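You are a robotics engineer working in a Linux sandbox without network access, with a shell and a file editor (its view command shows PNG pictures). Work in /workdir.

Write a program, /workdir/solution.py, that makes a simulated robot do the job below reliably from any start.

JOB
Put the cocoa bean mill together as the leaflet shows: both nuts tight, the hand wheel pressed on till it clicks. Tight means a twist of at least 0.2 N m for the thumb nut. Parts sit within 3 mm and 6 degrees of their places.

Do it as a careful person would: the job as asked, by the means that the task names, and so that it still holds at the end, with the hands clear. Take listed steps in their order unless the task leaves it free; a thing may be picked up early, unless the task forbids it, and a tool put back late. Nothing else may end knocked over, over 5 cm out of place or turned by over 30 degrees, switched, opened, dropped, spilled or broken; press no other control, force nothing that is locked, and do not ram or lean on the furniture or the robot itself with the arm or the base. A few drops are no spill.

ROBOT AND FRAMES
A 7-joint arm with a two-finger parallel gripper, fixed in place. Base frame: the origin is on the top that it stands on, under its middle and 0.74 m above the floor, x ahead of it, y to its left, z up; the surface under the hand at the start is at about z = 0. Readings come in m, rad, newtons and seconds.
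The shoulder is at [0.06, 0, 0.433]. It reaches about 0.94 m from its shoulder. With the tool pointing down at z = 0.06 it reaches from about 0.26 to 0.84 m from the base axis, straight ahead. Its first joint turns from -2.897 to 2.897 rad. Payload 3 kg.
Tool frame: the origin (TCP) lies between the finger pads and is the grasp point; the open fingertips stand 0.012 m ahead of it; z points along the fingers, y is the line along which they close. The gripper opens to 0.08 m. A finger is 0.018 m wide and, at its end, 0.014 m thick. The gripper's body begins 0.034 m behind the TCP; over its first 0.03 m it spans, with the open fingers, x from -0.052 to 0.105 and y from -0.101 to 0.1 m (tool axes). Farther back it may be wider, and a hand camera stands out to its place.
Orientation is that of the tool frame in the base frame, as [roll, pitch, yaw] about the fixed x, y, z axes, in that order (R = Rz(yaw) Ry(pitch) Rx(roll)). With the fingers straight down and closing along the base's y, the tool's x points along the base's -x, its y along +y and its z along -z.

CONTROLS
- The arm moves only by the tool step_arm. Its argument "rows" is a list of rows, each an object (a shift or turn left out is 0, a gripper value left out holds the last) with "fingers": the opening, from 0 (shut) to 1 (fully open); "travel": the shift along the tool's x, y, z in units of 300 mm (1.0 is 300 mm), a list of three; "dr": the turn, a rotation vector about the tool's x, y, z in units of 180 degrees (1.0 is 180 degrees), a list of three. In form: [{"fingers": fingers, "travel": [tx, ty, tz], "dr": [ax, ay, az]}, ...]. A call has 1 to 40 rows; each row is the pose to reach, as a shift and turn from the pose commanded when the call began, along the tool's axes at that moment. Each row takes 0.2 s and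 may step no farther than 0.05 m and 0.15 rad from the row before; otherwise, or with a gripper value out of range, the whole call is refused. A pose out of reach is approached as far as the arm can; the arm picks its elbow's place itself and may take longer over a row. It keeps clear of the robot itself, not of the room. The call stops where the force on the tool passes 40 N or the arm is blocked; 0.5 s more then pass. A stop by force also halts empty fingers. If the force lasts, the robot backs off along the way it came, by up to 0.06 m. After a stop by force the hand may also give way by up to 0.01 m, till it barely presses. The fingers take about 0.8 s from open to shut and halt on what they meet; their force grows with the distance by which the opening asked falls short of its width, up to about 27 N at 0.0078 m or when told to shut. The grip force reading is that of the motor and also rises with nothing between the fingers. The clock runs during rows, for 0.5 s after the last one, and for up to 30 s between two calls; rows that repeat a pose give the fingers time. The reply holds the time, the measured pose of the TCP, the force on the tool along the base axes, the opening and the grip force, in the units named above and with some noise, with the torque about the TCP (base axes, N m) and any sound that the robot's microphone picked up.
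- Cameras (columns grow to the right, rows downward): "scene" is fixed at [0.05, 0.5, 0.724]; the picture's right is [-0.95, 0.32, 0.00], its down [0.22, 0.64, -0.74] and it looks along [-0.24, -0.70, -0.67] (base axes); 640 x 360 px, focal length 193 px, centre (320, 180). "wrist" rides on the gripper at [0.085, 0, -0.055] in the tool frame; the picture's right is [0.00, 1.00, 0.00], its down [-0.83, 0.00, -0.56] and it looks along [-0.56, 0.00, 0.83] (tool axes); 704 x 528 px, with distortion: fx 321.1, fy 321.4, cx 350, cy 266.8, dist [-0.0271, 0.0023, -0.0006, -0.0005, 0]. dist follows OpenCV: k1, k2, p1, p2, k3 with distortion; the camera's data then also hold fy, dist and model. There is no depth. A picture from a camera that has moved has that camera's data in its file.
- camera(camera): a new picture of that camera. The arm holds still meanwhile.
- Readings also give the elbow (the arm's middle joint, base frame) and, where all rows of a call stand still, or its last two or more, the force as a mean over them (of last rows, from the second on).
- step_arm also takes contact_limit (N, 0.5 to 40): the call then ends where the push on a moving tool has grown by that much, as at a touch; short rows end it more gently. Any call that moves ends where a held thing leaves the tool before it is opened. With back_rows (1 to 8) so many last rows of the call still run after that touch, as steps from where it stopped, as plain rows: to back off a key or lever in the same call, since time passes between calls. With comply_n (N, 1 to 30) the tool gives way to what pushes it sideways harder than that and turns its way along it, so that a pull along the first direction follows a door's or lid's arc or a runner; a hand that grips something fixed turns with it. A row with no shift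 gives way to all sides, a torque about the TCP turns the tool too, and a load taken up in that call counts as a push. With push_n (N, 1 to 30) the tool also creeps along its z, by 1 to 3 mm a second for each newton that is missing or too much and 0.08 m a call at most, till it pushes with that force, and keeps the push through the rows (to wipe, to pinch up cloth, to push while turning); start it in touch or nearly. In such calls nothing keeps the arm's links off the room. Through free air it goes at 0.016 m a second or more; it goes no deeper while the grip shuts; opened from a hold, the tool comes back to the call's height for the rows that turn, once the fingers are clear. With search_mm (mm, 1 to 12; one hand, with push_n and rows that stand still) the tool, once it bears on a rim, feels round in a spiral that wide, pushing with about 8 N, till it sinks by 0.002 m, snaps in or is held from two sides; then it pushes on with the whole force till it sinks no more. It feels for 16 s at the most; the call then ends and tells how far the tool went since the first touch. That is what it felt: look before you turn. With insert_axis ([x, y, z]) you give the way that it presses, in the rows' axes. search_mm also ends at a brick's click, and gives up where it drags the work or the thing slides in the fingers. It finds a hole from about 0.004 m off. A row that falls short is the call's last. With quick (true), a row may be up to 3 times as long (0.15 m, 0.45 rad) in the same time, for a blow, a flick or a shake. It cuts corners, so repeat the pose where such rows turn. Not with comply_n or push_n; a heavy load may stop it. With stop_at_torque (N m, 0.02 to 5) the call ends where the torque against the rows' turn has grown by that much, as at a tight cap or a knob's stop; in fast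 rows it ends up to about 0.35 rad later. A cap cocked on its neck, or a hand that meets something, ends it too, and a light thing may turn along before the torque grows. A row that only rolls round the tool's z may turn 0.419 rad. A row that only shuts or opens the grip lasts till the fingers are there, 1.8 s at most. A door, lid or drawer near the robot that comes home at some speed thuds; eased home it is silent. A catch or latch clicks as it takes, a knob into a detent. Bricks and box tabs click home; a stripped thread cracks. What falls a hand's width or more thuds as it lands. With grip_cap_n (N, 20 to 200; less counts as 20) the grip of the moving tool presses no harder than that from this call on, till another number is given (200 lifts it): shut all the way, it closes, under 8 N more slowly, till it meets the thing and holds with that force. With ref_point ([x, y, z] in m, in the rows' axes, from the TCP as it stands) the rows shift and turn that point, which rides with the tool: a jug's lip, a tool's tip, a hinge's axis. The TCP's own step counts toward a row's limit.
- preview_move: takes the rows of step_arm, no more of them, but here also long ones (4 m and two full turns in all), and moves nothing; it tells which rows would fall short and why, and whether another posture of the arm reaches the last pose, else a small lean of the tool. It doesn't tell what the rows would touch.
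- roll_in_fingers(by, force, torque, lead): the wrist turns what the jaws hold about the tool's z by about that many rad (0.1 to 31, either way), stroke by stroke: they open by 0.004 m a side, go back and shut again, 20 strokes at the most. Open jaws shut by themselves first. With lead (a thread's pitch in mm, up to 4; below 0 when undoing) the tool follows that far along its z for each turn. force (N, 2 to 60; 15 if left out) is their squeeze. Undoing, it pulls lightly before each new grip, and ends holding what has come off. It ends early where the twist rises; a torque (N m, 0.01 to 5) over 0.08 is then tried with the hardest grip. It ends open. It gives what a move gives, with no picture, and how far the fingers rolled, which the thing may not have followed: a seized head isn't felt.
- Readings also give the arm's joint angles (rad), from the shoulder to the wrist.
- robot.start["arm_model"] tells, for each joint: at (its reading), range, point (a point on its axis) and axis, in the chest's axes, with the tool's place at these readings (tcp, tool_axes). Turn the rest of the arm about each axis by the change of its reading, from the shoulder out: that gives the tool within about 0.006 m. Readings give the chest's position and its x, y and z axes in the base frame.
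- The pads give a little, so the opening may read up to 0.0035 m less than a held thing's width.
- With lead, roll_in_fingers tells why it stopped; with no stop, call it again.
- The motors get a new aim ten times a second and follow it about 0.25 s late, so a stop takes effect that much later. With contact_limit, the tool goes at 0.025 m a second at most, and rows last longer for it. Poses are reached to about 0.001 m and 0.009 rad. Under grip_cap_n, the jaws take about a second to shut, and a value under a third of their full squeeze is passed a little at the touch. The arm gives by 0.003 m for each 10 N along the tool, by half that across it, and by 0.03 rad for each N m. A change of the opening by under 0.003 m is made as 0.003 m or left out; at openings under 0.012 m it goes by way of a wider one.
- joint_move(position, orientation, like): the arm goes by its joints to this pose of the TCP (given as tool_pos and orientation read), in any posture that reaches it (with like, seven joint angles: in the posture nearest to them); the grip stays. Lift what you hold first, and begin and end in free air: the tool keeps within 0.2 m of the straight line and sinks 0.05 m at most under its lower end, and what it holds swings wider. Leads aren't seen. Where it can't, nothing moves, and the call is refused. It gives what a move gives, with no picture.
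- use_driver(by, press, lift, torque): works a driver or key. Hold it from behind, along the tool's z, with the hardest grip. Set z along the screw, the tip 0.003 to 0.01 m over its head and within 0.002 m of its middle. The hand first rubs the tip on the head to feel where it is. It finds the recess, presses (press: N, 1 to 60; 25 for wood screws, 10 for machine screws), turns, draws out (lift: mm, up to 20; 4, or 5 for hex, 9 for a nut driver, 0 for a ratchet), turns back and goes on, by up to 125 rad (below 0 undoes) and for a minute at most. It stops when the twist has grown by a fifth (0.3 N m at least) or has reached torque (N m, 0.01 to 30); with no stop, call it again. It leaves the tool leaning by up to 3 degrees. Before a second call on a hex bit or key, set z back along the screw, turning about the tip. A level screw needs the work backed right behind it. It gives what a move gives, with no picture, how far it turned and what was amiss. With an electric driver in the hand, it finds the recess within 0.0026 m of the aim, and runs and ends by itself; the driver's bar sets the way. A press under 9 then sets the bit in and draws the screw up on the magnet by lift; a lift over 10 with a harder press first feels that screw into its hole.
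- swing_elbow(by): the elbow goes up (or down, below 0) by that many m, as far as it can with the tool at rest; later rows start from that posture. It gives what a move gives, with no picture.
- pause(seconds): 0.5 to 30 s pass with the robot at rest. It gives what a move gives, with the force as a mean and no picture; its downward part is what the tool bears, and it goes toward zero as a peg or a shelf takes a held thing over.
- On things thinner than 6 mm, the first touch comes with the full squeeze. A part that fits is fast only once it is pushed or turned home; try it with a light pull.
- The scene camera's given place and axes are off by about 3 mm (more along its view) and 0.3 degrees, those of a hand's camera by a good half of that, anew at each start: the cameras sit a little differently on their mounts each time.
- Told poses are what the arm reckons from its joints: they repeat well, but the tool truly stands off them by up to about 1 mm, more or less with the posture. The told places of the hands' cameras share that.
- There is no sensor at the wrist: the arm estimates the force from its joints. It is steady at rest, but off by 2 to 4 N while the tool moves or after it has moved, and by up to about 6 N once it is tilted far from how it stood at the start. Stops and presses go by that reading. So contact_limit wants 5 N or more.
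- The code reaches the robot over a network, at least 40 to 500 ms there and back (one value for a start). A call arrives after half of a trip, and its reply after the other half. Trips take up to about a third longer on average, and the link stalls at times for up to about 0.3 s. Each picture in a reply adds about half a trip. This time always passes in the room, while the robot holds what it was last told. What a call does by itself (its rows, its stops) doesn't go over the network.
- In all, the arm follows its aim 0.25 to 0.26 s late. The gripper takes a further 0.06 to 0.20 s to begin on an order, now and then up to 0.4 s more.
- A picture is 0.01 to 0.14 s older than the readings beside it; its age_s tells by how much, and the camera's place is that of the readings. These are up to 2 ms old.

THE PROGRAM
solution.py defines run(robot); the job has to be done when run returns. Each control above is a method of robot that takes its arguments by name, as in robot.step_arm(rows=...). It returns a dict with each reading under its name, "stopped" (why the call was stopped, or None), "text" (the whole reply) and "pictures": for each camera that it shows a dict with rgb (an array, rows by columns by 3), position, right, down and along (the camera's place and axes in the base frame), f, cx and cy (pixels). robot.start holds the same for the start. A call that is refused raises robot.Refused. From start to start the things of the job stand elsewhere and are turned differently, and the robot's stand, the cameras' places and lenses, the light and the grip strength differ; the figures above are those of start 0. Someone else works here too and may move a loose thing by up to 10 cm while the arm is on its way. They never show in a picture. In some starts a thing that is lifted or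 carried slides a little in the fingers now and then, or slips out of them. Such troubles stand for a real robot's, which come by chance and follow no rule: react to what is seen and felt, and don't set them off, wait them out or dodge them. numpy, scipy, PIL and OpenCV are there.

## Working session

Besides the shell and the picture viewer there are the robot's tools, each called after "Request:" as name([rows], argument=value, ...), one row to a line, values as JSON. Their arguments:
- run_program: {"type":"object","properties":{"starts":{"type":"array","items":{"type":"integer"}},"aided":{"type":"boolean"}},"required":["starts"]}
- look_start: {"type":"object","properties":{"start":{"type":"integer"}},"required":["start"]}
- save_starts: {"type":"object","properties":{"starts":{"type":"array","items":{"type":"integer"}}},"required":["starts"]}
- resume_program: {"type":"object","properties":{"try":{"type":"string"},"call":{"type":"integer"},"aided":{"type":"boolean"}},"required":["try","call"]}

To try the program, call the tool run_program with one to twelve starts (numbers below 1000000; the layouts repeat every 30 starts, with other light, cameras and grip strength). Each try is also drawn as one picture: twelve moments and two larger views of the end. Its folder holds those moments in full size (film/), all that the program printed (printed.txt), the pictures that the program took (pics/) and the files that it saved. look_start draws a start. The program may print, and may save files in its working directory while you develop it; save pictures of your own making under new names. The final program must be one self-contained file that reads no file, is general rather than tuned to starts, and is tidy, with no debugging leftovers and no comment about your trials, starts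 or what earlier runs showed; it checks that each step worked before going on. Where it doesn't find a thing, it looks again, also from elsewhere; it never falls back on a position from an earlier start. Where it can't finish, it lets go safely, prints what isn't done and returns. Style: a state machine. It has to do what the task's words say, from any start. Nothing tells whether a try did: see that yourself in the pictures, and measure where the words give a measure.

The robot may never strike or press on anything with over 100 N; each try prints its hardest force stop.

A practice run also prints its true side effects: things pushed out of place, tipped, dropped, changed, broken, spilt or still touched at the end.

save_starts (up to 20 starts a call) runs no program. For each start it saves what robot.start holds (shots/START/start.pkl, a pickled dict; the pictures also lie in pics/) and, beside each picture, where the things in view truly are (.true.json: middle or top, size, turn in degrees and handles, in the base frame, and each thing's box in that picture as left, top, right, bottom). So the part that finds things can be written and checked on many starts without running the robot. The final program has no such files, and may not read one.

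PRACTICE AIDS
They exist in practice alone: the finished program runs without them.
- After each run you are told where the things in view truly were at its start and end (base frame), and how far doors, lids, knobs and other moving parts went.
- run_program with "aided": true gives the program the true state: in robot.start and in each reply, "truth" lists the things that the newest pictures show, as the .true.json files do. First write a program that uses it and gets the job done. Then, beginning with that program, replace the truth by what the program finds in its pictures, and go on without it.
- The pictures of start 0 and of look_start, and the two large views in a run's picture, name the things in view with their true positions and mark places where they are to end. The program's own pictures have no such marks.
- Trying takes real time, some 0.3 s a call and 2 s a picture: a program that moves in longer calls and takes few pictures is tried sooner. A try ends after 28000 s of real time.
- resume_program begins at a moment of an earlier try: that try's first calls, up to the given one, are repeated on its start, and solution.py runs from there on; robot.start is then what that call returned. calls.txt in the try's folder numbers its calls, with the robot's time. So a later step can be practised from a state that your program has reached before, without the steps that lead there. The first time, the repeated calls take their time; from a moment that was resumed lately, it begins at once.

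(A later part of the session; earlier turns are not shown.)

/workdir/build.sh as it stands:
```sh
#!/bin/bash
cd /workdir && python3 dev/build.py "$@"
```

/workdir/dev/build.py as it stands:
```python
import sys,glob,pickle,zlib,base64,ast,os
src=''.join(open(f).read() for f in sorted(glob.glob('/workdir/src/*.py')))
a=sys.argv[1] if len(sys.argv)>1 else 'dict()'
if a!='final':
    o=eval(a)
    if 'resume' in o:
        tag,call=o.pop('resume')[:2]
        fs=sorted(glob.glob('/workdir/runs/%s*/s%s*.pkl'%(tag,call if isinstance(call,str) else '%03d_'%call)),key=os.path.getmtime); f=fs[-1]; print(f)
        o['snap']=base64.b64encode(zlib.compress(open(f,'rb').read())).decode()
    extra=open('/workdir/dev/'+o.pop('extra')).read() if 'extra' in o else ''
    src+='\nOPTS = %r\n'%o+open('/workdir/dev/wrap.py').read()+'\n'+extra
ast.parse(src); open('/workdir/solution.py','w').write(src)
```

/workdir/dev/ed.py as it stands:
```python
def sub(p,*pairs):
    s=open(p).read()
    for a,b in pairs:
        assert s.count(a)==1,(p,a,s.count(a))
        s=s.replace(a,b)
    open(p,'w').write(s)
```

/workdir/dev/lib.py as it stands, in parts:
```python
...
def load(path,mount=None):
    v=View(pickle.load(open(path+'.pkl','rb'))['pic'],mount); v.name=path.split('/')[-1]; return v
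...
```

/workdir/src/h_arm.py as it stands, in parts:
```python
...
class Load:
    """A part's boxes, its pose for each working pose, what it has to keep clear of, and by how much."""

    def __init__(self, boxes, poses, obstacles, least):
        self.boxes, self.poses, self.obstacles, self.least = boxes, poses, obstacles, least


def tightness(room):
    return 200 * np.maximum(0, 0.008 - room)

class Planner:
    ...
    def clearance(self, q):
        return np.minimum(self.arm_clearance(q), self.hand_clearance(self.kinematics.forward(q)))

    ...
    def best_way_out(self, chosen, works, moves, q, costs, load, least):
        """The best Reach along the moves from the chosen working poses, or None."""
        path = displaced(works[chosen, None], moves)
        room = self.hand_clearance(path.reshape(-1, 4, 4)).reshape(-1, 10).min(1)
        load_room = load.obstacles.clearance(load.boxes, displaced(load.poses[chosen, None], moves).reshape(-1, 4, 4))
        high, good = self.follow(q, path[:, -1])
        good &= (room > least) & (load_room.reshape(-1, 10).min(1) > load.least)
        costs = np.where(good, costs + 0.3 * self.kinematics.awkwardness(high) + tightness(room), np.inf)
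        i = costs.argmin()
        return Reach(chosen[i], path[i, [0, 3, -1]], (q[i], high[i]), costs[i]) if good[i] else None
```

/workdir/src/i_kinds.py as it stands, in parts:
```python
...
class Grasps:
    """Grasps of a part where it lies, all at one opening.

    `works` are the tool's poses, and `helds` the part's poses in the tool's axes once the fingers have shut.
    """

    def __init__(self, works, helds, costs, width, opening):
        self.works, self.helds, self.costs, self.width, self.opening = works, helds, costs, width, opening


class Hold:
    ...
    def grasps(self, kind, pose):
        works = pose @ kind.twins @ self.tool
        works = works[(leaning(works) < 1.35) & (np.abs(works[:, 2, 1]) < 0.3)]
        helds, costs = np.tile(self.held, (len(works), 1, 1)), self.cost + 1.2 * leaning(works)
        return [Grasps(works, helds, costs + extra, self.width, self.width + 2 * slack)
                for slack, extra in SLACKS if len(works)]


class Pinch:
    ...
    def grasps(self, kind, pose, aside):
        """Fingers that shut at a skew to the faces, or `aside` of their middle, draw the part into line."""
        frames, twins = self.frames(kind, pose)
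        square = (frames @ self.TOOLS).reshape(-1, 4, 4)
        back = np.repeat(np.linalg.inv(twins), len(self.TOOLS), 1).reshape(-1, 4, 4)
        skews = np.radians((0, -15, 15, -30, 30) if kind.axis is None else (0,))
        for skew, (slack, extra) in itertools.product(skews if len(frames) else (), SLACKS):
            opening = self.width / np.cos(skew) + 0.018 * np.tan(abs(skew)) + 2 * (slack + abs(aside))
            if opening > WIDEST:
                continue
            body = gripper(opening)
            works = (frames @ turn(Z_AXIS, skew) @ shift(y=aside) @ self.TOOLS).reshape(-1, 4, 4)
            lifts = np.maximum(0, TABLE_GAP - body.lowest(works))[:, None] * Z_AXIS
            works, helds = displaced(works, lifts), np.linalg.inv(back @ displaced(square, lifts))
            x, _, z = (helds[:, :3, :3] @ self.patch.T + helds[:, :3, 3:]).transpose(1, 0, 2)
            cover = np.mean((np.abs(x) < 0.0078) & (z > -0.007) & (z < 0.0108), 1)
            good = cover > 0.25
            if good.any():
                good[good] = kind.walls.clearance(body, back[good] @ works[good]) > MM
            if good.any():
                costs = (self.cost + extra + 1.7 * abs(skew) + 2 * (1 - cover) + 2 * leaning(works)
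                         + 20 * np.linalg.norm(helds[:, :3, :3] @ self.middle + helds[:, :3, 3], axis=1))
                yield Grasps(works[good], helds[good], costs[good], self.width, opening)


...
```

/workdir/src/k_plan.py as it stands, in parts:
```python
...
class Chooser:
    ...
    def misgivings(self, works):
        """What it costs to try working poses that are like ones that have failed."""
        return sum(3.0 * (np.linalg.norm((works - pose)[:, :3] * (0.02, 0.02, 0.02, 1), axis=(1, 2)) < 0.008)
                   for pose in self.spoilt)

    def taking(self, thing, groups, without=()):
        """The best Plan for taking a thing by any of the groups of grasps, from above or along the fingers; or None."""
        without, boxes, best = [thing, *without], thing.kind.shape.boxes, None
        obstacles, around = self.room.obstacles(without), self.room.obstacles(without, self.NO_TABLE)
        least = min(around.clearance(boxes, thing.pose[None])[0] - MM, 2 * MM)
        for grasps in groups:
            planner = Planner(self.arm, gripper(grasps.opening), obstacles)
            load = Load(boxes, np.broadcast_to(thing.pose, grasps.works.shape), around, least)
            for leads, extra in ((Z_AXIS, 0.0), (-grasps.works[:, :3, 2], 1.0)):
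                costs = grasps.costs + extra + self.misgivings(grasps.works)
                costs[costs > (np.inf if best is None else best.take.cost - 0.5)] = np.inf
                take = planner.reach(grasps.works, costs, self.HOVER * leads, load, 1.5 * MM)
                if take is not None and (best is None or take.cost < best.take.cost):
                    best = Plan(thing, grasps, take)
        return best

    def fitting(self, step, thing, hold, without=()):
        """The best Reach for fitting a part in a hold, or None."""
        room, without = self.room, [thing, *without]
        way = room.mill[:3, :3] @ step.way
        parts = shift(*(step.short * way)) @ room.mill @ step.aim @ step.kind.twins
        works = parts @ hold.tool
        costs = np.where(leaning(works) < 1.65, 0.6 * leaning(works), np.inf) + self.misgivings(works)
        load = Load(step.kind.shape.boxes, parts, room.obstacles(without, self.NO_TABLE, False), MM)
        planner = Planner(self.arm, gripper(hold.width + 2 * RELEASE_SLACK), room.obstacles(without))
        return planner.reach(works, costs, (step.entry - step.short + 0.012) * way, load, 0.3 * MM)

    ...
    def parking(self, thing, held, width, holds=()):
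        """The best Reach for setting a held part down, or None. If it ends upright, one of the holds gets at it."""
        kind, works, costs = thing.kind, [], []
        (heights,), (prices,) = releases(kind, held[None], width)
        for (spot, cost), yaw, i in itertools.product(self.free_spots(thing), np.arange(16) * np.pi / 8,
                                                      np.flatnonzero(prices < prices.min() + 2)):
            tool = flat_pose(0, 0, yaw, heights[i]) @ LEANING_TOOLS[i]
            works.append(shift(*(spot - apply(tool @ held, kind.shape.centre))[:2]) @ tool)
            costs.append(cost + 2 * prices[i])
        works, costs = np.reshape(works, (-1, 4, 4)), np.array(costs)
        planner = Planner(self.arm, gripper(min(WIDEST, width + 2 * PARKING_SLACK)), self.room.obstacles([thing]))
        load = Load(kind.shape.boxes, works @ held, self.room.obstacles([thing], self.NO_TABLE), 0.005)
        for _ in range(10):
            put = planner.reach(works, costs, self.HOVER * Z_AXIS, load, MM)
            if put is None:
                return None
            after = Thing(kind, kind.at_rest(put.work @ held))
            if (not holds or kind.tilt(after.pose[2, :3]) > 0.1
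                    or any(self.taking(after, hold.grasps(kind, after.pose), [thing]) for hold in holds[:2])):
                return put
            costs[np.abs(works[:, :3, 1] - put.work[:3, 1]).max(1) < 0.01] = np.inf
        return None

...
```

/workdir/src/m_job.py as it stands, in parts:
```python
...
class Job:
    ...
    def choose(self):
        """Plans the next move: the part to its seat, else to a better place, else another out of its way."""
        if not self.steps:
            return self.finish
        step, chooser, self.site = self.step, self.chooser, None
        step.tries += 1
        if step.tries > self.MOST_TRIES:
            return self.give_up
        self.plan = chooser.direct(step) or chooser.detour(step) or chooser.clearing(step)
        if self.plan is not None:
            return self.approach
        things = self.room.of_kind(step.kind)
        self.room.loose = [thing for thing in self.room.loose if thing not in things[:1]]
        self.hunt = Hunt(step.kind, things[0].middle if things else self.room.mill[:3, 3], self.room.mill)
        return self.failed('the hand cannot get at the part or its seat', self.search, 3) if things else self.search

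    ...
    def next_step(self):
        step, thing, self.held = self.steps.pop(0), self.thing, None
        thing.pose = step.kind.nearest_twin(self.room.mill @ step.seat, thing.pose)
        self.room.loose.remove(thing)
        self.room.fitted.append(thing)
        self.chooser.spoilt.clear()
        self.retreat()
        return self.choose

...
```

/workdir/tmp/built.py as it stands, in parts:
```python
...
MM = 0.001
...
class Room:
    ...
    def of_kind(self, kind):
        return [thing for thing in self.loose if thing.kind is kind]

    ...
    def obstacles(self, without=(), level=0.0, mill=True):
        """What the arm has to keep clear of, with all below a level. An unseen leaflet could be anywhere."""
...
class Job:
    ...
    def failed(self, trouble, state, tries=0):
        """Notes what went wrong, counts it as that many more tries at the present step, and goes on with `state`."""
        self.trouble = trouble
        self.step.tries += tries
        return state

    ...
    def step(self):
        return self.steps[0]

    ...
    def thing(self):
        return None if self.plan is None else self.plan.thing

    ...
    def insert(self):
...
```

View /workdir/tmp/a.png

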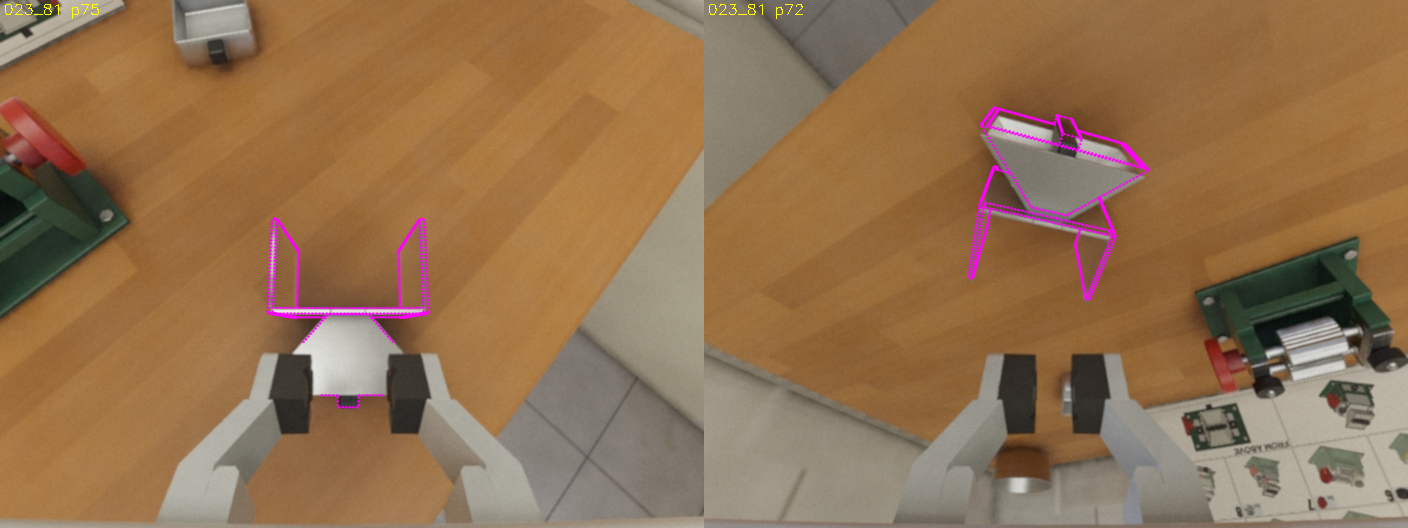

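View /workdir/runs/023_start81/film.png

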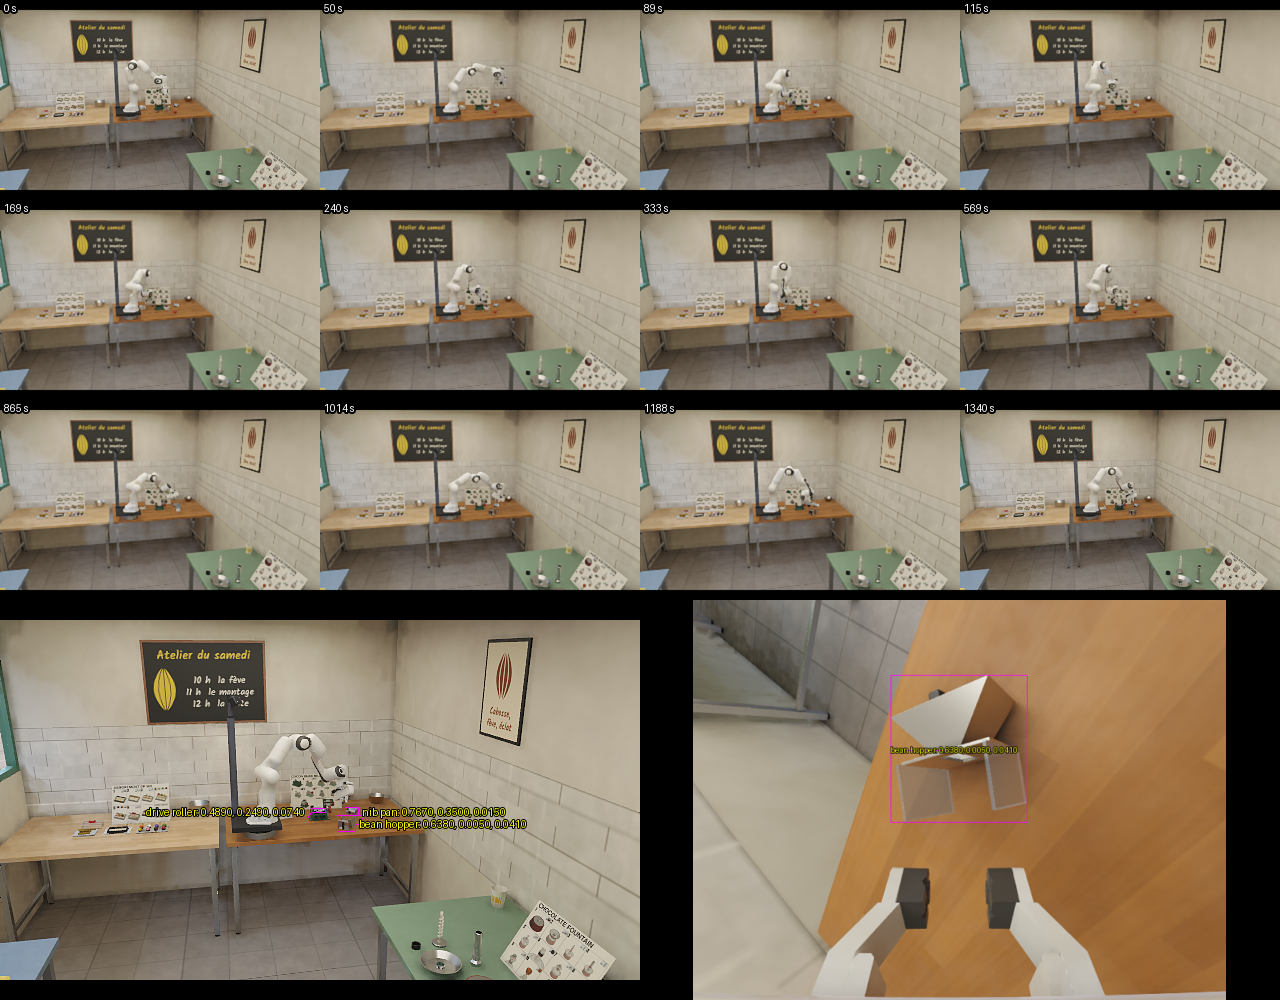

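```bash
cd /workdir && export OMP_NUM_THREADS=1 OPENBLAS_NUM_THREADS=1 && cat dev/plan1.py && (cd dev && python3 plan1.py > ../tmp/plan_before.txt 2>&1; tail -35 ../tmp/plan_before.txt | cut -c1-220)
```

```text
from det2 import *
class FakeArm:
    def __init__(s,start):
        s.kinematics=Kinematics(start); s.q=np.array(start['joint angles'])
ST=pickle.load(open(glob.glob('/workdir/shots/*/start.pkl')[0],'rb'))
def full_room(s):
    R=true_room(s); f='tmp/bare%d.pk'%s
    if not os.path.exists(f): pickle.dump(Finder([loadv(f,CAL[s][1]) for f in sorted(glob.glob(rundir(s)+'s?.pkl'))]).bare_table(R.mill),open(f,'wb'))
    R.bare=pickle.load(open(f,'rb')); return R
def short(n): return n.replace('bearing ','').replace('clamp ','').replace('thumb ','').replace('left ','L').replace('right ','R').replace('hand ','').replace('bean ','').replace('nib ','')
def do_step(C,R,st,out,most=6):
    for tries in range(most):
        c=C.direct(st) or C.detour(st) or C.clearing(st)
        if c is None:
            th=R.of_kind(st.kind)[0]; out.append('%s:NONE(seat %d at %s r%.2f)'%(short(st.name),any(C.usable_holds(st,th)),np.round(apply(inverse(R.mill),th.pose[:3,3])[:2]*1000).astype(int),np.hypot(*th.pose[:2,3]))); break
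        th=c.thing
        if c.to_mill:
            if c.take.cost+c.put.cost>6: out.append('%s!%.1f+%.1f'%(short(st.name),c.take.cost,c.put.cost))
            if st.kind is PANS and C.pushing(st,th) is None: out.append('NOPUSH')
            break
        th.pose=th.kind.at_rest(c.put.work@c.held)
        out.append(('' if th.kind is st.kind else short(st.name)+'<')+short(th.kind.name)+'*%.1f(w%.0f l%.0f>%.0f t%.0f)'%(c.take.cost,c.width*1000,np.degrees(leaning(c.take.work)),np.degrees(leaning(c.put.work)),np.degrees(th.kind.tilt(th.pose[2,:3]))))
    else: out.append('LOOP'); th=R.of_kind(st.kind)[0]
    R.loose.remove(th); th.pose=R.mill@st.seat; R.fitted.append(th)
if __name__=='__main__':
  for s in map(int,sys.argv[1:]):
    R=full_room(s); arm=FakeArm(ST); C=Chooser(arm,R); out=[]; t0=time.time()
    for st in leaflet_steps(): do_step(C,R,st,out)
    print(s,'%.0fs'%(time.time()-t0),' '.join(out),flush=True)
Traceback (most recent call last):
  File "/workdir/dev/plan1.py", line 1, in <module>
    from det2 import *
  File "/workdir/dev/det2.py", line 8, in <module>
    CAL=pickle.load(open('tmp/cal.pk','rb'))
                    ~~~~^^^^^^^^^^^^^^^^^^^
FileNotFoundError: [Errno 2] No such file or directory: 'tmp/cal.pk'
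```

```bash
cd /workdir && export OMP_NUM_THREADS=1 OPENBLAS_NUM_THREADS=1 && python3 dev/plan1.py $(seq 0 29) > tmp/plan_before.txt 2>&1 & 
cd /workdir && sleep 5 && cat > tmp/e.py <<'EOF'
import sys; sys.path.insert(0,'/workdir/dev')
from ed import sub
sub('/workdir/src/h_arm.py',
('''    """A part's boxes, its pose for each working pose, what it has to keep clear of, and by how much."""

    def __init__(self, boxes, poses, obstacles, least):
        self.boxes, self.poses, self.obstacles, self.least = boxes, poses, obstacles, least
''','''    """A part's boxes, its pose for each working pose, what it has to keep clear of, and by how much.

    The open hand, as it comes or goes without the part, has to keep clear of its `walls`.
    """

    def __init__(self, boxes, poses, obstacles, least, walls=None):
        self.boxes, self.poses, self.obstacles, self.least, self.walls = boxes, poses, obstacles, least, walls
'''),
('''        good &= (room > least) & (load_room.reshape(-1, 10).min(1) > load.least)
''','''        good &= (room > least) & (load_room.reshape(-1, 10).min(1) > load.least)
        if load.walls is not None:
            passing = np.linalg.inv(load.poses[chosen, None]) @ path
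            good &= load.walls.clearance(self.body, passing.reshape(-1, 4, 4)).reshape(-1, 10).min(1) > 0.5 * MM
'''))
sub('/workdir/src/i_kinds.py',
('''    `works` are the tool's poses, and `helds` the part's poses in the tool's axes once the fingers have shut.
    """

    def __init__(self, works, helds, costs, width, opening):
        self.works, self.helds, self.costs, self.width, self.opening = works, helds, costs, width, opening
''','''    `works` are the tool's poses and `lies` the part's, as the twin that each grasp is told for. `helds` are the part's
    poses in the tool's axes once the fingers have shut.
    """

    def __init__(self, works, lies, helds, costs, width, opening):
        self.works, self.lies, self.helds, self.costs = works, lies, helds, costs
        self.width, self.opening = width, opening
'''),
('''        return [Grasps(works, helds, costs + extra,''','''        return [Grasps(works, works @ self.held, helds, costs + extra,'''),
('''        back = np.repeat(np.linalg.inv(twins), len(self.TOOLS), 1).reshape(-1, 4, 4)
''','''        lies = np.repeat(twins, len(self.TOOLS), 1).reshape(-1, 4, 4)
        back = np.linalg.inv(lies)
'''),
('''yield Grasps(works[good], helds[good],''','''yield Grasps(works[good], lies[good], helds[good],'''))
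sub('/workdir/src/k_plan.py',
('''        """What it costs to try working poses that are like ones that have failed."""
        return sum(3.0 * (np.linalg.norm((works - pose)[:, :3] * (0.02, 0.02, 0.02, 1), axis=(1, 2)) < 0.008)
                   for pose in self.spoilt)
''','''        """What it costs to try working poses that are like ones that have failed; after two failures, too much."""
        failures = sum(np.linalg.norm((works - pose)[:, :3] * (0.02, 0.02, 0.02, 1), axis=(1, 2)) < 0.008
                       for pose in self.spoilt)
        return np.where(failures < 2, 3.0 * failures, np.inf)
'''),
('''            load = Load(boxes, np.broadcast_to(thing.pose, grasps.works.shape), around, least)
''','''            load = Load(boxes, np.broadcast_to(thing.pose, grasps.works.shape), around, least, thing.kind.walls)
'''),
('''room.obstacles(without, self.NO_TABLE, False), MM)''','''room.obstacles(without, self.NO_TABLE, False), MM, step.kind.walls)'''),
('''self.room.obstacles([thing], self.NO_TABLE), 0.005)''','''self.room.obstacles([thing], self.NO_TABLE), 0.005, kind.walls)'''))
EOF
sleep 240; cat tmp/plan_before.txt | cut -c1-250
```

```text
0 9s block*2.3(w66 l0>0 t0) bar*2.1(w66 l0>0 t0) pan*1.3(w17 l5>5 t0)
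1 9s block*3.3(w66 l15>0 t0) pan*1.1(w2 l0>0 t0)
2 8s bar*4.9(w66 l20>0 t0) pan*1.0(w2 l0>0 t0)
3 8s block*3.0(w16 l0>5 t0) pan*1.5(w2 l0>0 t0)
4 63s block*2.2(w66 l0>0 t0) block*2.7(w16 l0>5 t0) Rnut<wheel*1.9(w58 l5>5 t0) nut*5.1(w27 l35>0 t0)
5 16s bar*2.0(w66 l0>0 t0) nut*3.1(w27 l15>0 t0) nut*5.1(w27 l50>25 t0) wheel<hopper*0.1(w12 l0>0 t0)
6 6s bar*2.0(w66 l0>0 t0) nut*2.9(w27 l10>0 t0)
7 11s bar*2.0(w66 l0>0 t0) nut*1.3(w27 l0>0 t0) pan*1.2(w2 l0>0 t0)
8 11s hopper*2.6(w67 l15>15 t0) pan*1.5(w2 l5>5 t0)
9 6s block*2.8(w16 l0>5 t0) bar*2.4(w66 l0>0 t0)
10 16s bar*3.3(w16 l0>10 t0) nut*5.5(w27 l40>10 t0) wheel<hopper*1.1(w12 l5>5 t0)
11 15s bar*4.6(w16 l30>20 t0) wheel*3.0(w58 l25>15 t0) hopper*3.6(w12 l40>40 t0)
12 5s bar*3.3(w16 l0>10 t0)
13 12s nut*3.5(w27 l20>0 t0)
14 8s block*5.3(w16 l20>15 t0) pan*1.5(w2 l0>0 t0)
15 7s block*4.7(w66 l25>0 t0) bar*2.4(w66 l5>0 t0) nut*6.0(w27 l50>30 t0)
16 7s block*1.9(w66 l0>0 t0) nut*2.8(w27 l15>0 t0)
17 4s nut*3.5(w27 l20>0 t0)
18 6s pan*1.1(w2 l0>0 t0)
19 12s block*2.2(w66 l0>0 t0) block*2.6(w66 l5>0 t0) bar*2.3(w66 l0>0 t0)
20 8s bar*3.5(w66 l15>0 t0) pan*2.3(w2 l5>5 t0)
```

```bash
cd /workdir && export OMP_NUM_THREADS=1 OPENBLAS_NUM_THREADS=1 && sleep 60 && python3 - <<'EOF'
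s=open('tmp/e.py').read()
s=s.replace('''    The open hand, as it comes or goes without the part, has to keep clear of its `walls`.
    """

    def __init__(self, boxes, poses, obstacles, least, walls=None):
        self.boxes, self.poses, self.obstacles, self.least, self.walls = boxes, poses, obstacles, least, walls
''','''    The open hand, as it comes or goes without the part, has to keep clear of the part's `walls` at its `lies`.
    """

    def __init__(self, boxes, poses, obstacles, least, walls=None, lies=None):
        self.boxes, self.poses, self.obstacles, self.least = boxes, poses, obstacles, least
        self.walls, self.lies = walls, poses if lies is None else lies
''').replace("np.linalg.inv(load.poses[chosen, None])","np.linalg.inv(load.lies[chosen, None])").replace("around, least, thing.kind.walls)","around, least, thing.kind.walls, grasps.lies)")
open('tmp/e.py','w').write(s)
EOF
python3 tmp/e.py && (python3 dev/plan1.py $(seq 0 14) > tmp/plan_a.txt 2>&1 & sleep 2; python3 dev/plan1.py $(seq 15 29) > tmp/plan_b.txt 2>&1; wait); cat tmp/plan_a.txt tmp/plan_b.txt > tmp/plan_after.txt; diff <(sed 's/ [0-9]*s / /' tmp/plan_before.txt) <(sed 's/ [0-9]*s / /' tmp/plan_after.txt) | cut -c1-220; wc -l tmp/plan_after.txt
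```

```text
30 tmp/plan_after.txt
```

```bash
cd /workdir && ls dev; cat dev/plan2.py 2>/dev/null; python3 - <<'EOF'
import sys; sys.path.insert(0,'/workdir/dev')
from ed import sub
sub('/workdir/src/m_job.py',('''        things = self.room.of_kind(step.kind)
        self.room.loose =''','''        chooser.spoilt.clear()
        things = self.room.of_kind(step.kind)
        self.room.loose ='''))
EOF
./build.sh "dict(verbose=1, resume=('022_start81','332_mislay'), limit=1500)"
```

```text
build.py
cal0.py
col.py
det1.py
det2.py
det3.py
det4.py
ed.py
events.py
exp2.py
exp3.py
explib.py
fit_frame.py
fit_parts.py
fit_parts2.py
hard.py
ident.py
kin.py
lay2.py
lay3.py
layouts.py
lib.py
meas.py
mont.py
o2.py
o3.py
plan1.py
plan2.py
plan3.py
plot.py
show.py
snap.py
survey.py
t1.py
t2.py
t3.py
t4.py
wrap.py
x1.py
from plan1 import *
s=int(sys.argv[1]); kind=globals()[sys.argv[2]]
R=true_room(s); arm=FakeArm(ST); C=Chooser(arm,R)
print(arm.kinematics.low,arm.kinematics.high)
for th in R.of_kind(kind):
    print(th.pose[:3,3],np.degrees(yaw_of(th.pose)))
    for g in [g for g in kind.grasps if g.fitting][:8:2]:
        works=(th.pose@kind.twins@g.pose); works=works[leaning(works)<1.1][:4]
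        P=Planner(arm,gripper(g.opening),R.obstacles(without=th))
        q,ok=arm.kinematics.postures(works)
        print(' lean',np.degrees(leaning(works)),'clear',P.hand_clearance(works)*1000,'ik',ok.sum(1),'cost',P.postures(works,arm.q)[1])
        q=P.postures(works,arm.q)[0]
        for h in (0.03,0.12):
            q,good=P.follow(q,shift(z=h)@works); print('    ',h,good,P.hand_clearance(shift(z=h)@works)*1000)
/workdir/runs/022_start81/s332_mislay.pkl
```

Request:
resume_program(try="022_start81", call=332, aided=true)

```text
start 81: the program ran to its end; ended at 1047 s after 110 calls; force stops 0; side effects: none; picture: runs/024_start81/film.png
truly, at the start (base frame, m): brass bearing block middle [0.634, 0.224, 0.009], turned -29.0 degrees; clamp bar middle [0.423, 0.127, 0.006], turned 118.0 degrees; drive roller middle [0.225, 0.317, 0.027], turned -84.0 degrees; bean hopper middle [0.553, 0.088, 0.054], turned -93.0 degrees; nib pan middle [0.767, 0.35, 0.015], turned -31.0 degrees; thumb nut middle [0.627, 0.394, 0.008], turned -153.0 degrees; hand wheel middle [0.676, 0.038, 0.015], turned -19.0 degrees
truly, at the end (base frame, m): clamp bar middle [0.429, 0.268, 0.086], turned 180.0 degrees; brass bearing block middle [0.429, 0.268, 0.071], turned -180.0 degrees; clamp bar middle [0.532, 0.268, 0.086], turned 0.0 degrees; drive roller middle [0.489, 0.249, 0.074], turned -90.0 degrees; idle roller middle [0.48, 0.287, 0.074], turned -90.0 degrees; bean hopper middle [0.479, 0.268, 0.098], turned 0.0 degrees; nib pan middle [0.48, 0.258, 0.021], turned 0.0 degrees; thumb nut middle [0.531, 0.268, 0.099], turned -170.0 degrees; thumb nut middle [0.429, 0.268, 0.099], turned 114.0 degrees; hand wheel middle [0.558, 0.25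, 0.074], turned -90.0 degrees; roller rest middle [0.213, 0.348, 0.015], turned 6.0 degrees; leaflet middle [0.516, 0.595, 0.133], turned -3.0 degrees
[mislay] bean hopper t=0 #332 real 0 the part slipped from the fingers
[finish]  t=1047 #442 real 179
```

```bash
cd /workdir && export OMP_NUM_THREADS=1 OPENBLAS_NUM_THREADS=1 && cat > dev/seats.py <<'EOF'
import glob,pickle,sys,numpy as np
np.set_printoptions(suppress=True,precision=1)
# history of on-mill poses (truth) per run
def wrap(a,p): return (a+p/2)%p-p/2
for a in sys.argv[1:]:
  for d in sorted(glob.glob('/workdir/runs/'+a+'*')):
    files=sorted(glob.glob(d+'/p[0-9]*.pkl')); Ds=[pickle.load(open(f,'rb')) for f in files]
    if not Ds: continue
    M=[D['mill'] for D in Ds if D['mill'] is not None][-1]; Mi=np.linalg.inv(M); yaw0=np.degrees(np.arctan2(M[1,0],M[0,0]))
    H={}
    for f,D in zip(files,Ds):
        for t in D['truth'] or []:
            p=(Mi[:3,:3]@np.array(t['centre'])+Mi[:3,3])*1000
            if ('bar' in t['name'] or 'block' in t['name']) and abs(abs(p[0])-51)<4 and abs(p[1])<4 and 65<p[2]<89:
                k=('L' if p[0]<0 else 'R')+t['name'].split()[-1]; y=round(wrap(t['yaw']-yaw0,180))
                if k not in H or H[k][-1][1]!=y: H.setdefault(k,[]).append((int(f[-7:-4]),y))
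    print(d[14:],'; '.join('%s %s'%(k,' '.join('p%d:%d'%x for x in v)) for k,v in H.items() if any(x[1] for x in v)))
EOF
python3 dev/seats.py 020 021 022
```

```text
020_start31 
020_start33 Lblock p17:0 p32:-1 p38:0; Rblock p30:2 p32:0
020_start36 Lblock p14:0 p54:-1
020_start38 Lblock p19:0 p31:-1 p55:-4 p74:-3; Rblock p25:1 p55:0; Lbar p43:0 p55:-4 p74:-3; Rbar p49:0 p55:-1
020_start39 Lblock p14:0 p61:-2; Lbar p46:0 p61:-2
020_start44 
020_start46 Lblock p14:0 p35:1 p53:-1; Rblock p23:0 p35:-1; Lbar p41:0 p53:-2; Rbar p47:-2
020_start47 Lblock p14:0 p55:-4; Lbar p41:0 p55:-4
020_start50 
020_start51 
021_start60 
021_start61 Lblock p17:1 p36:0
021_start62 
021_start63 Rblock p21:0 p26:1 p31:0
021_start64 
021_start65 Rblock p20:0 p25:1 p30:0 p57:1
021_start66 Lblock p13:0 p28:1
021_start67 
021_start68 Rblock p24:0 p34:-1
021_start69 
021_start70 
021_start71 
022_start70 
022_start72 
022_start73 
022_start74 
022_start75 
022_start76 Lblock p15:0 p43:-1; Rblock p23:0 p48:1; Lbar p38:0 p43:-1 p48:4; Rbar p43:0 p48:1
022_start77 Lblock p19:0 p47:-1; Rblock p31:0 p46:1; Lbar p46:1
022_start78 Lbar p33:0 p38:-1
022_start79 Lblock p16:0 p52:1 p65:0; Rblock p24:0 p52:2; Lbar p39:0 p52:-2; Rbar p47:0 p52:2
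022_start80 
022_start81 
022_start82 
```

```bash
cd /workdir && awk '/\[line_up\] left thumb/,/\[choose\] hand wheel/' runs/022_start76/log.txt | grep -v pause | cut -c1-330 | head -60; echo; awk '/\[insert\] left thumb/,/\[next_step\]/' runs/020_start47/log.txt | grep -v pause | cut -c1-330 | head -20; awk '/\[insert\] left thumb/,/\[next_step\]/' runs/020_start38/log.txt | grep -v pause | cut -c1-330 | head -20
```

```text
[line_up] left thumb nut t=382 #221 real 424 
   #222 step_arm {'contact_limit': 10} -> [-51.1  -0.4 138.5] F[ 0.  -0.3 -1.1] w24.4 
   p046 see_held 0.77 n101 at [ 0.8 -0.  15.8] moved [ 0.8 -0.  -0.5] rot [ 0.  -0.1  0. ]
   p046 see_mill 0.58 n1402 at [-0.3 -0.2 -0.2] moved [-0.3 -0.2 -0.2] rot [ 0. -0. -0.]
   #225 step_arm {'contact_limit': 10} -> [-50.7   1.4 128.6] F[ 0.8 -1.8 -0.9] w24.4 
   p047 see_held 0.76 n101 at [ 0.8  0.  15.8] moved [ 0.  0. -0.] rot [-0. -0.  0.]
   p047 see_mill 0.57 n1428 at [-0.3  0.2 -0.2] moved [-0.   0.3  0. ] rot [ 0. -0. -0.]
[insert] left thumb nut t=387 #227 real 432 
   #228 step_arm {'contact_limit': 10} -> [-50.4   0.8 124.7] F[ 0.4 -1.4 -1.1] w24.4 stopped in row 6: TOUCH
   #229 step_arm {'push_n': 10, 'search_mm': 3, 'insert_axis': [-0.001, -0.009, 1.0]} -> [-51.1   0.4 115.6] F[ 0.7 -1.8 14. ] w24.4 the tool went since the first touch: [-0.0001, 0.0, -0.0003]
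   depth left 8.2
[tighten] left thumb nut t=408 #229 real 462 
   #230 step_arm  -> [-51.    0.4 115.6] F[ 0.5 -1.3 -1.2] w34.5 
   #231 step_arm {'contact_limit': 10} -> [-54.2  -1.2 108.2] F[-0.1 -2.4 -0.8] w34.5 
   #232 step_arm  -> [-52.1  -2.1 108.6] F[ 4.8 -3.2 -1. ] w24.8 
   #233 roll_in_fingers {'by': 31, 'force': 15, 'torque': 0.35, 'lead': 1.25} -> [-51.1   0.1 104.3] F[ 0.  -1.6 -0.4] w38.9 fingers rolled: 18.85 | strokes: 7
   #234 step_arm {'contact_limit': 10} -> [-51.    0.3 111.3] F[ 0.2 -2.  -0.9] w38.9 
   #235 roll_in_fingers {'by': 31, 'force': 15, 'torque': 0.35, 'lead': 1.25} -> [-51.2   0.5 106.1] F[-0.2 -0.4  0.1] w38.6 fingers rolled: 15.708 | strokes: 6
   #236 step_arm {'contact_limit': 10} -> [-51.3   0.4 111.6] F[-1.4 -1.3 -0.9] w38.6 
   #237 roll_in_fingers {'by': 31, 'force': 15, 'torque': 0.35, 'lead': 1.25} -> [-51.5   0.1 110.3] F[-0.4 -1.5 -0.1] w38.4 fingers rolled: 4.869 | strokes: 4 | stopped: the twist at the wrist rose to the torque asked for
   p048 see_mill 0.58 n1416 at [0.1 0.4 0.2] moved [0.4 0.2 0.4] rot [-0.  -0.1 -0.1]
   p048 see_on_mill 0.74 n175 at [-51.5   0.3  92.1] moved [-0.4 -0.2  0.1] rot [-0.2 -0.1 -0. ]
[next_step] left thumb nut t=575 #239 real 658 
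   #240 step_arm  -> [-51.8   0.1 138.3] F[-0.5 -0.2 -2.3] w38.4 
   #241 step_arm  -> [-50.7  -0.3 141.4] F[-0.6 -0.3 -1.8] w38.4 
[choose] right thumb nut t=578 #241 real 659 
   plan thumb nut at [ 69.3 -87.9   0. ] tilt 0 w27 o39 lean 15 cost 3.1 -> PARK [-181.8 -135.5   20. ] lean 0 cost 2.2
[approach] right thumb nut t=578 #241 real 662 
   #242 step_arm  -> [-50.7  -0.3 141.4] F[-0.5 -0.4 -1.7] w38.4 
   #243 joint_move  -> [ 74.  -93.5 181.6] F[-0.1 -1.7  0.9] w38.4 
   #244 joint_move  -> [ 73.8 -93.7 141.9] F[-0.2 -1.1 -0.4] w38.4 
   p049 see_thing 0.85 n79 at [ 68.9 -87.8   0. ] moved [-0.5  0.1  0. ] rot [0. 0. 0.]
   #247 step_arm {'contact_limit': 10} -> [ 73.  -93.5  46.7] F[ 0.6 -1.1  0.4] w38.4 
   p050 see_thing 0.65 n132 at [ 69.2 -88.    0. ] moved [ 0.4 -0.2  0. ] rot [ 0.  0. -0.]
[pick] right thumb nut t=595 #249 real 674 
   #250 step_arm {'contact_limit': 8} -> [ 73.3 -93.5  16.7] F[ 0.2 -2.3  0.8] w38.4 
   #251 step_arm  -> [ 73.5 -93.5  17.2] F[ 0.2 -2.3  0.4] w24.4 
[carry] right thumb nut t=600 #251 real 678 
   #252 step_arm  -> [ 73.5 -93.7  47.3] F[-0.5 -2.5 -0.2] w24.4 
   #253 step_arm  -> [ 73.6 -93.4 136.9] F[ 0.7 -2.2 -1.4] w24.4 
   #254 step_arm  -> [-182.3 -134.5  114.7] F[-0.8 -1.4 -0.6] w24.4 
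   #255 joint_move  -> [-182.  -135.4  115. ] F[ 0.8 -1.4 -1.2] w24.4 
   #256 step_arm  -> [-181.9 -135.7   75.2] F[-0.6 -0.3 -0.9] w24.4 
   #257 step_arm {'contact_limit': 10} -> [-182.  -135.5   57.7] F[ 0.  -0.6 -0.2] w0.0 stopped in row 5: the held thing left the tool
[lost] right thumb nut t=615 #257 real 698 
   #258 step_arm  -> [-181.8 -135.5   57.7] F[ 0.  -0.4 -0.4] w32.0 
[mislay] right thumb nut t=617 #258 real 699 the part slipped from the fingers
   #259 step_arm  -> [-182.5 -135.9  144.6] F[ 0.5 -1.3 -1.8] w32.0 
[search] right thumb nut t=618 #259 real 700 
   #260 joint_move  -> [-180.3  -78.4  320.2] F[-0.9 -0.5 -1.2] w32.0 
   leads ['[-236.5  -91.4    8.8]']
[inspect] right thumb nut t=624 #262 real 704 
   #263 joint_move  -> [-174.8 -168.4  149.3] F[-1.  -1.7  0.1] w32.0 
   #266 joint_move  -> [-201.1    0.4  189.8] F[-0.1 -1.4 -1.7] w32.0 
   #267 joint_move  -> [-200.2    0.4  149.8] F[-0.1 -2.  -1.3] w32.0 
   #270 joint_move  -> [-272.6    0.5  149.7] F[ 0.5  0.4 -1.7] w32.0 
   found thumb nut at [-237.   -91.4    8.8] up [0.0, 0.0, 1.0]
[choose] right thumb nut t=638 #272 real 717 
   plan thumb nut at [-237.   -91.4    0. ] tilt 0 w27 o39 lean 0 cost 1.5 -> mill [ 51.    0.  116.3] lean 0 cost 0.0
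[approach] right thumb nut t=638 #272 real 718 
```

```bash
cd /workdir && grep -h -A3 "push_n" runs/02[0-4]_start*/log.txt | grep -v "^--\|pause\|depth left" | cut -c1-260 | head -90
```

```text
   #215 step_arm {'push_n': 28, 'search_mm': 3, 'insert_axis': [0.398, 0.008, 0.917]} -> [ 84.4 -20.2  75.9] F[ 5.   2.  -0.8] w57.2 the tool went since the first touch: [-0.0139, -0.003, 0.0049] | heard: snap | stopped in row 3: it sank and bears again, or is
[release] hand wheel t=367 #215 real 403 
   #216 step_arm  -> [ 84.5 -20.2  75.6] F[1.3 0.7 1.6] w62.3 
   #220 step_arm {'push_n': 28, 'search_mm': 3, 'insert_axis': [-0.724, -0.008, 0.69]} -> [ 97.3 -18.1  77.1] F[11.2 -1.1 -3. ] w57.6 the tool went since the first touch: [-0.0001, 0.0001, 0.0022]
[release] hand wheel t=356 #220 real 374 
   #221 step_arm  -> [ 97.3 -17.9  77. ] F[ 1.8  0.  -1.3] w62.6 
   #112 step_arm {'push_n': 10, 'search_mm': 3, 'insert_axis': [0.004, 0.003, 1.0]} -> [50.3 -0.2 79.5] F[ 1.8  0.3 -0.1] w15.9 the tool went since the first touch: [-0.0008, 0.0002, -0.0002] | stopped in row 3: it sank and bears again, or is held from two sid
[release] right bearing block t=195 #112 real 237 
   #113 step_arm  -> [50.3 -0.2 79.4] F[ 1.  -0.2 -0.4] w20.7 
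   #200 step_arm {'push_n': 10, 'search_mm': 3, 'insert_axis': [0.004, 0.009, 1.0]} -> [50.7 -1.7 95.4] F[-0.2  0.2  3.1] w15.3 the tool went since the first touch: [-0.0005, -0.0014, -0.011] | stopped in row 3: it sank and bears again, or is held from two sid
[release] right clamp bar t=345 #200 real 398 
   #201 step_arm  -> [50.7 -1.7 95.3] F[0.  0.6 1.8] w21.4 
   #45 step_arm {'push_n': 10, 'search_mm': 3, 'insert_axis': [0.01, 0.0, 1.0]} -> [-51.5   0.3  79.5] F[ 1.2 -0.3  0.3] w15.9 the tool went since the first touch: [-0.0013, -0.0003, -0.0002] | stopped in row 3: it sank and bears again, or is held from two sid
[release] left bearing block t=82 #45 real 102 
   #46 step_arm  -> [-51.5   0.4  79.5] F[1.1 0.7 0.2] w20.8 
   #152 step_arm {'push_n': 10, 'search_mm': 3, 'insert_axis': [0.004, -0.004, 1.0]} -> [-51.5  -0.4  95.7] F[-0.2  2.7  0.9] w15.6 the tool went since the first touch: [0.0, -0.0014, -0.0002] | stopped in row 3: it sank and bears again, or is held from two si
[release] left clamp bar t=271 #152 real 319 
   #153 step_arm  -> [-51.5  -0.4  95.6] F[0.6 2.1 0.5] w21.6 
   #174 step_arm {'push_n': 10, 'search_mm': 3, 'insert_axis': [-0.013, -0.001, 1.0]} -> [-51.6   0.1  95.4] F[-0.8  1.9  1. ] w15.5 the tool went since the first touch: [0.0002, 0.0014, -0.0111] | stopped in row 3: it sank and bears again, or is held from two
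[release] left clamp bar t=279 #174 real 331 
   #175 step_arm  -> [-51.6   0.2  95.4] F[-0.6  1.   0.3] w20.6 
   #205 step_arm {'push_n': 10, 'search_mm': 3, 'insert_axis': [0.165, 0.001, 0.986]} -> [-51.2  -0.8  96.9] F[ 0.2 -0.7  0.2] w15.5 the tool went since the first touch: [-0.0014, 0.0001, -0.011] | stopped in row 3: it sank and bears again, or is held from two
[release] left clamp bar t=364 #205 real 390 
   #206 step_arm  -> [-51.2  -0.8  96.8] F[-0.5 -0.9  0.1] w21.6 
   #176 step_arm {'push_n': 10, 'search_mm': 3, 'insert_axis': [-0.009, 0.005, 1.0]} -> [-51.1  -0.7  95.5] F[-0.5 -1.8 -0.1] w15.4 the tool went since the first touch: [-0.0002, 0.0008, -0.0111] | stopped in row 3: it sank and bears again, or is held from two
[release] left clamp bar t=309 #176 real 349 
   #177 step_arm  -> [-51.1  -0.8  95.4] F[-0.7 -1.6 -1.2] w21.4 
   #229 step_arm {'push_n': 10, 'search_mm': 3, 'insert_axis': [-0.001, -0.009, 1.0]} -> [-51.1   0.4 115.6] F[ 0.7 -1.8 14. ] w24.4 the tool went since the first touch: [-0.0001, 0.0, -0.0003]
[tighten] left thumb nut t=408 #229 real 462 
   #230 step_arm  -> [-51.    0.4 115.6] F[ 0.5 -1.3 -1.2] w34.5 
   #213 step_arm {'push_n': 10, 'search_mm': 3, 'insert_axis': [0.017, 0.003, 1.0]} -> [-50.5   0.2  93.4] F[ 0.2  1.2 -0.8] w15.4 the tool went since the first touch: [-0.0003, 0.0003, -0.0023] | stopped in row 3: it sank and bears again, or is held from two 
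[release] left clamp bar t=341 #213 real 393 
   #214 step_arm  -> [-50.6   0.2  93.3] F[-0.3  0.2 -0.7] w21.5 
   #240 step_arm {'push_n': 10, 'search_mm': 3, 'insert_axis': [-0.498, 0.002, 0.867]} -> [51.5  0.3 99.8] F[-0.6  0.4  1.6] w15.4 the tool went since the first touch: [-0.0005, -0.0003, -0.011] | stopped in row 3: it sank and bears again, or is held from two 
[release] right clamp bar t=380 #240 real 435 
   #241 step_arm  -> [51.5  0.3 99.7] F[0.1 0.4 0.5] w21.5 
   #75 step_arm {'push_n': 10, 'search_mm': 3, 'insert_axis': [-0.003, -0.002, 1.0]} -> [51.5 -0.2 80. ] F[-0.2 -0.2  0.5] w15.8 the tool went since the first touch: [-0.0011, -0.0005, -0.0289] | stopped in row 3: it sank and bears again, or is held from two s
[release] right bearing block t=143 #75 real 190 
   #76 step_arm  -> [51.5 -0.2 79.9] F[ 0.  -0.4  0.2] w20.8 
   #260 step_arm {'push_n': 10, 'search_mm': 3, 'insert_axis': [-0.01, 0.009, 1.0]} -> [ 51.1  -0.1 114.9] F[ 2.8 -0.1  3.7] w26.0 the tool went since the first touch: [0.0, -0.0001, -0.0005]
[tighten] right thumb nut t=601 #260 real 662 
   #261 step_arm  -> [ 51.1  -0.1 114.9] F[-0.6 -0.8 -1.6] w34.8 
   #119 step_arm {'push_n': 10, 'search_mm': 3, 'insert_axis': [-0.014, 0.006, 1.0]} -> [51.2  0.8 80. ] F[-1.3  1.2  0.3] w16.0 the tool went since the first touch: [-0.0007, 0.0004, -0.029] | stopped in row 3: it sank and bears again, or is held from two sid
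[release] right bearing block t=208 #119 real 262 
   #120 step_arm  -> [51.2  0.8 80. ] F[-1.1  0.9  0.4] w21.1 
   #282 step_arm {'push_n': 10, 'search_mm': 3, 'insert_axis': [-0.002, 0.005, 1.0]} -> [ 51.1   0.3 116.1] F[-0.4 -0.5  1.3] w25.7 the tool went since the first touch: [-0.0001, -0.0001, -0.0001] | stopped in row 3: it sank and bears again, or is held from tw
[tighten] right thumb nut t=607 #282 real 678 
   #283 step_arm  -> [ 51.1   0.3 116.1] F[-0.6 -0.4  0.8] w34.7 
   #181 step_arm {'push_n': 10, 'search_mm': 3, 'insert_axis': [-0.001, -0.001, 1.0]} -> [-50.    0.4  95.3] F[-1.6 -0.2 -0.5] w15.6 the tool went since the first touch: [-0.0004, -0.0005, -0.0004] | stopped in row 3: it sank and bears again, or is held from t
[release] left clamp bar t=332 #181 real 411 
   #182 step_arm  -> [-50.    0.4  95.2] F[-0.2 -0.4 -1.5] w20.4 
   #209 step_arm {'push_n': 10, 'search_mm': 3, 'insert_axis': [-0.002, -0.001, 1.0]} -> [51.5  0.5 95.1] F[-1.3 -0.7  0.5] w15.6 the tool went since the first touch: [-0.0006, -0.0008, -0.011] | stopped in row 3: it sank and bears again, or is held from two s
[release] right clamp bar t=374 #209 real 458 
   #210 step_arm  -> [51.5  0.5 95.1] F[-1.1 -0.9 -0.4] w20.4 
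```

```bash
cd /workdir && for f in runs/020_start38 runs/020_start47 runs/020_start39 runs/022_start79 runs/022_start72; do echo $f; grep -B3 -A0 "roll_in" $f/log.txt | grep -v "^--\|pause\|depth left" | sed 's/{.by.*1.25}//' | cut -c1-200; done | head -100
```

```text
runs/020_start38
runs/020_start47
runs/020_start39
runs/022_start79
   #265 step_arm  -> [-51.3   0.1 116. ] F[ 0.6  0.6 -0.2] w34.7 
   #266 step_arm {'contact_limit': 10} -> [-51.4   0.3 115.4] F[ 0.8  0.4 -0.6] w34.7 
   #267 step_arm  -> [-51.4   0.3 115.6] F[ 0.2  1.  -0.6] w25.6 
   #268 roll_in_fingers  -> [-51.6   0.4 109.9] F[ 0.5  0.7 -1.7] w40.9 fingers rolled: 19.548 | strokes: 7
   #269 roll_in_fingers  -> [-51.5   0.1 105.5] F[0.9 1.2 0.8] w40.7 fingers rolled: 15.708 | strokes: 6
   #270 step_arm {'contact_limit': 10} -> [-50.6  -0.1 109.7] F[-0.2  1.1 -0.9] w40.7 
   #271 roll_in_fingers  -> [-51.2  -0.2 108.3] F[ 0.4  1.1 -0.4] w38.2 fingers rolled: 2.723 | strokes: 3 | stopped: the twist at the wrist rose to the torque asked for
   #296 step_arm  -> [ 50.9   0.3 113.6] F[-0.4  0.7  0.3] w35.1 
   #297 step_arm {'contact_limit': 10} -> [ 50.6   0.2 116.2] F[-0.6  0.3  0. ] w35.1 
   #298 step_arm  -> [ 50.7   0.2 116.1] F[ 0.   0.2 -0.4] w26.0 
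   #299 roll_in_fingers  -> [ 50.3   0.6 111.5] F[-0.4 -1.5  0.1] w41.4 fingers rolled: 16.93 | strokes: 6
   #300 roll_in_fingers  -> [ 50.2   0.3 106.8] F[-0.1  1.5 -0.9] w41.4 fingers rolled: 15.708 | strokes: 6
   #301 step_arm {'contact_limit': 10} -> [ 50.8   0.3 110.6] F[ 0.1  1.  -1.1] w41.4 
   #302 roll_in_fingers  -> [ 51.2  -0.1 108.3] F[ 0.3  1.3 -0.7] w40.5 fingers rolled: 5.445 | strokes: 4 | stopped: the twist at the wrist rose to the torque asked for
runs/022_start72
   #224 step_arm  -> [-50.6   0.4 116.6] F[-1.1  0.2 -0.7] w35.1 
   #225 step_arm {'contact_limit': 10} -> [-50.8   0.3 116.6] F[-0.1  0.3 -0.3] w35.1 
   #226 step_arm  -> [-50.8   0.3 116.6] F[ 0.1  0.5 -0.3] w26.0 
   #227 roll_in_fingers  -> [-50.7   0.1 113.7] F[ 1.1 -0.1 -1.3] w41.1 fingers rolled: 16.93 | strokes: 6
   #228 roll_in_fingers  -> [-50.4  -0.1 110.3] F[-0.1  1.1 -1.9] w41.1 fingers rolled: 15.708 | strokes: 6
   #229 roll_in_fingers  -> [-50.8  -0.4 109.8] F[-0.5  0.8 -0.2] w41.3 fingers rolled: 5.707 | strokes: 5 | stopped: the twist at the wrist rose to the torque asked for
   #254 step_arm  -> [ 51.4  -0.6 115.7] F[-0.8  0.6 -0.5] w35.1 
   #255 step_arm {'contact_limit': 10} -> [ 50.6   0.4 116.9] F[-1.2 -0.3 -0.5] w35.1 
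   #256 step_arm  -> [ 50.9   0.5 116.8] F[-0.3  1.5 -0.7] w26.0 
   #257 roll_in_fingers  -> [ 51.1  -0.1 113.7] F[ 0.6  0.7 -0.6] w41.1 fingers rolled: 17.104 | strokes: 6
   #258 roll_in_fingers  -> [ 51.5   0.2 111.2] F[-0.9  0.8 -0.7] w40.6 fingers rolled: 15.708 | strokes: 6
   #259 roll_in_fingers  -> [ 51.3  -0.5 109.8] F[ 0.   0.5 -0.6] w38.5 fingers rolled: 5.69 | strokes: 5 | stopped: the twist at the wrist rose to the torque asked for
```

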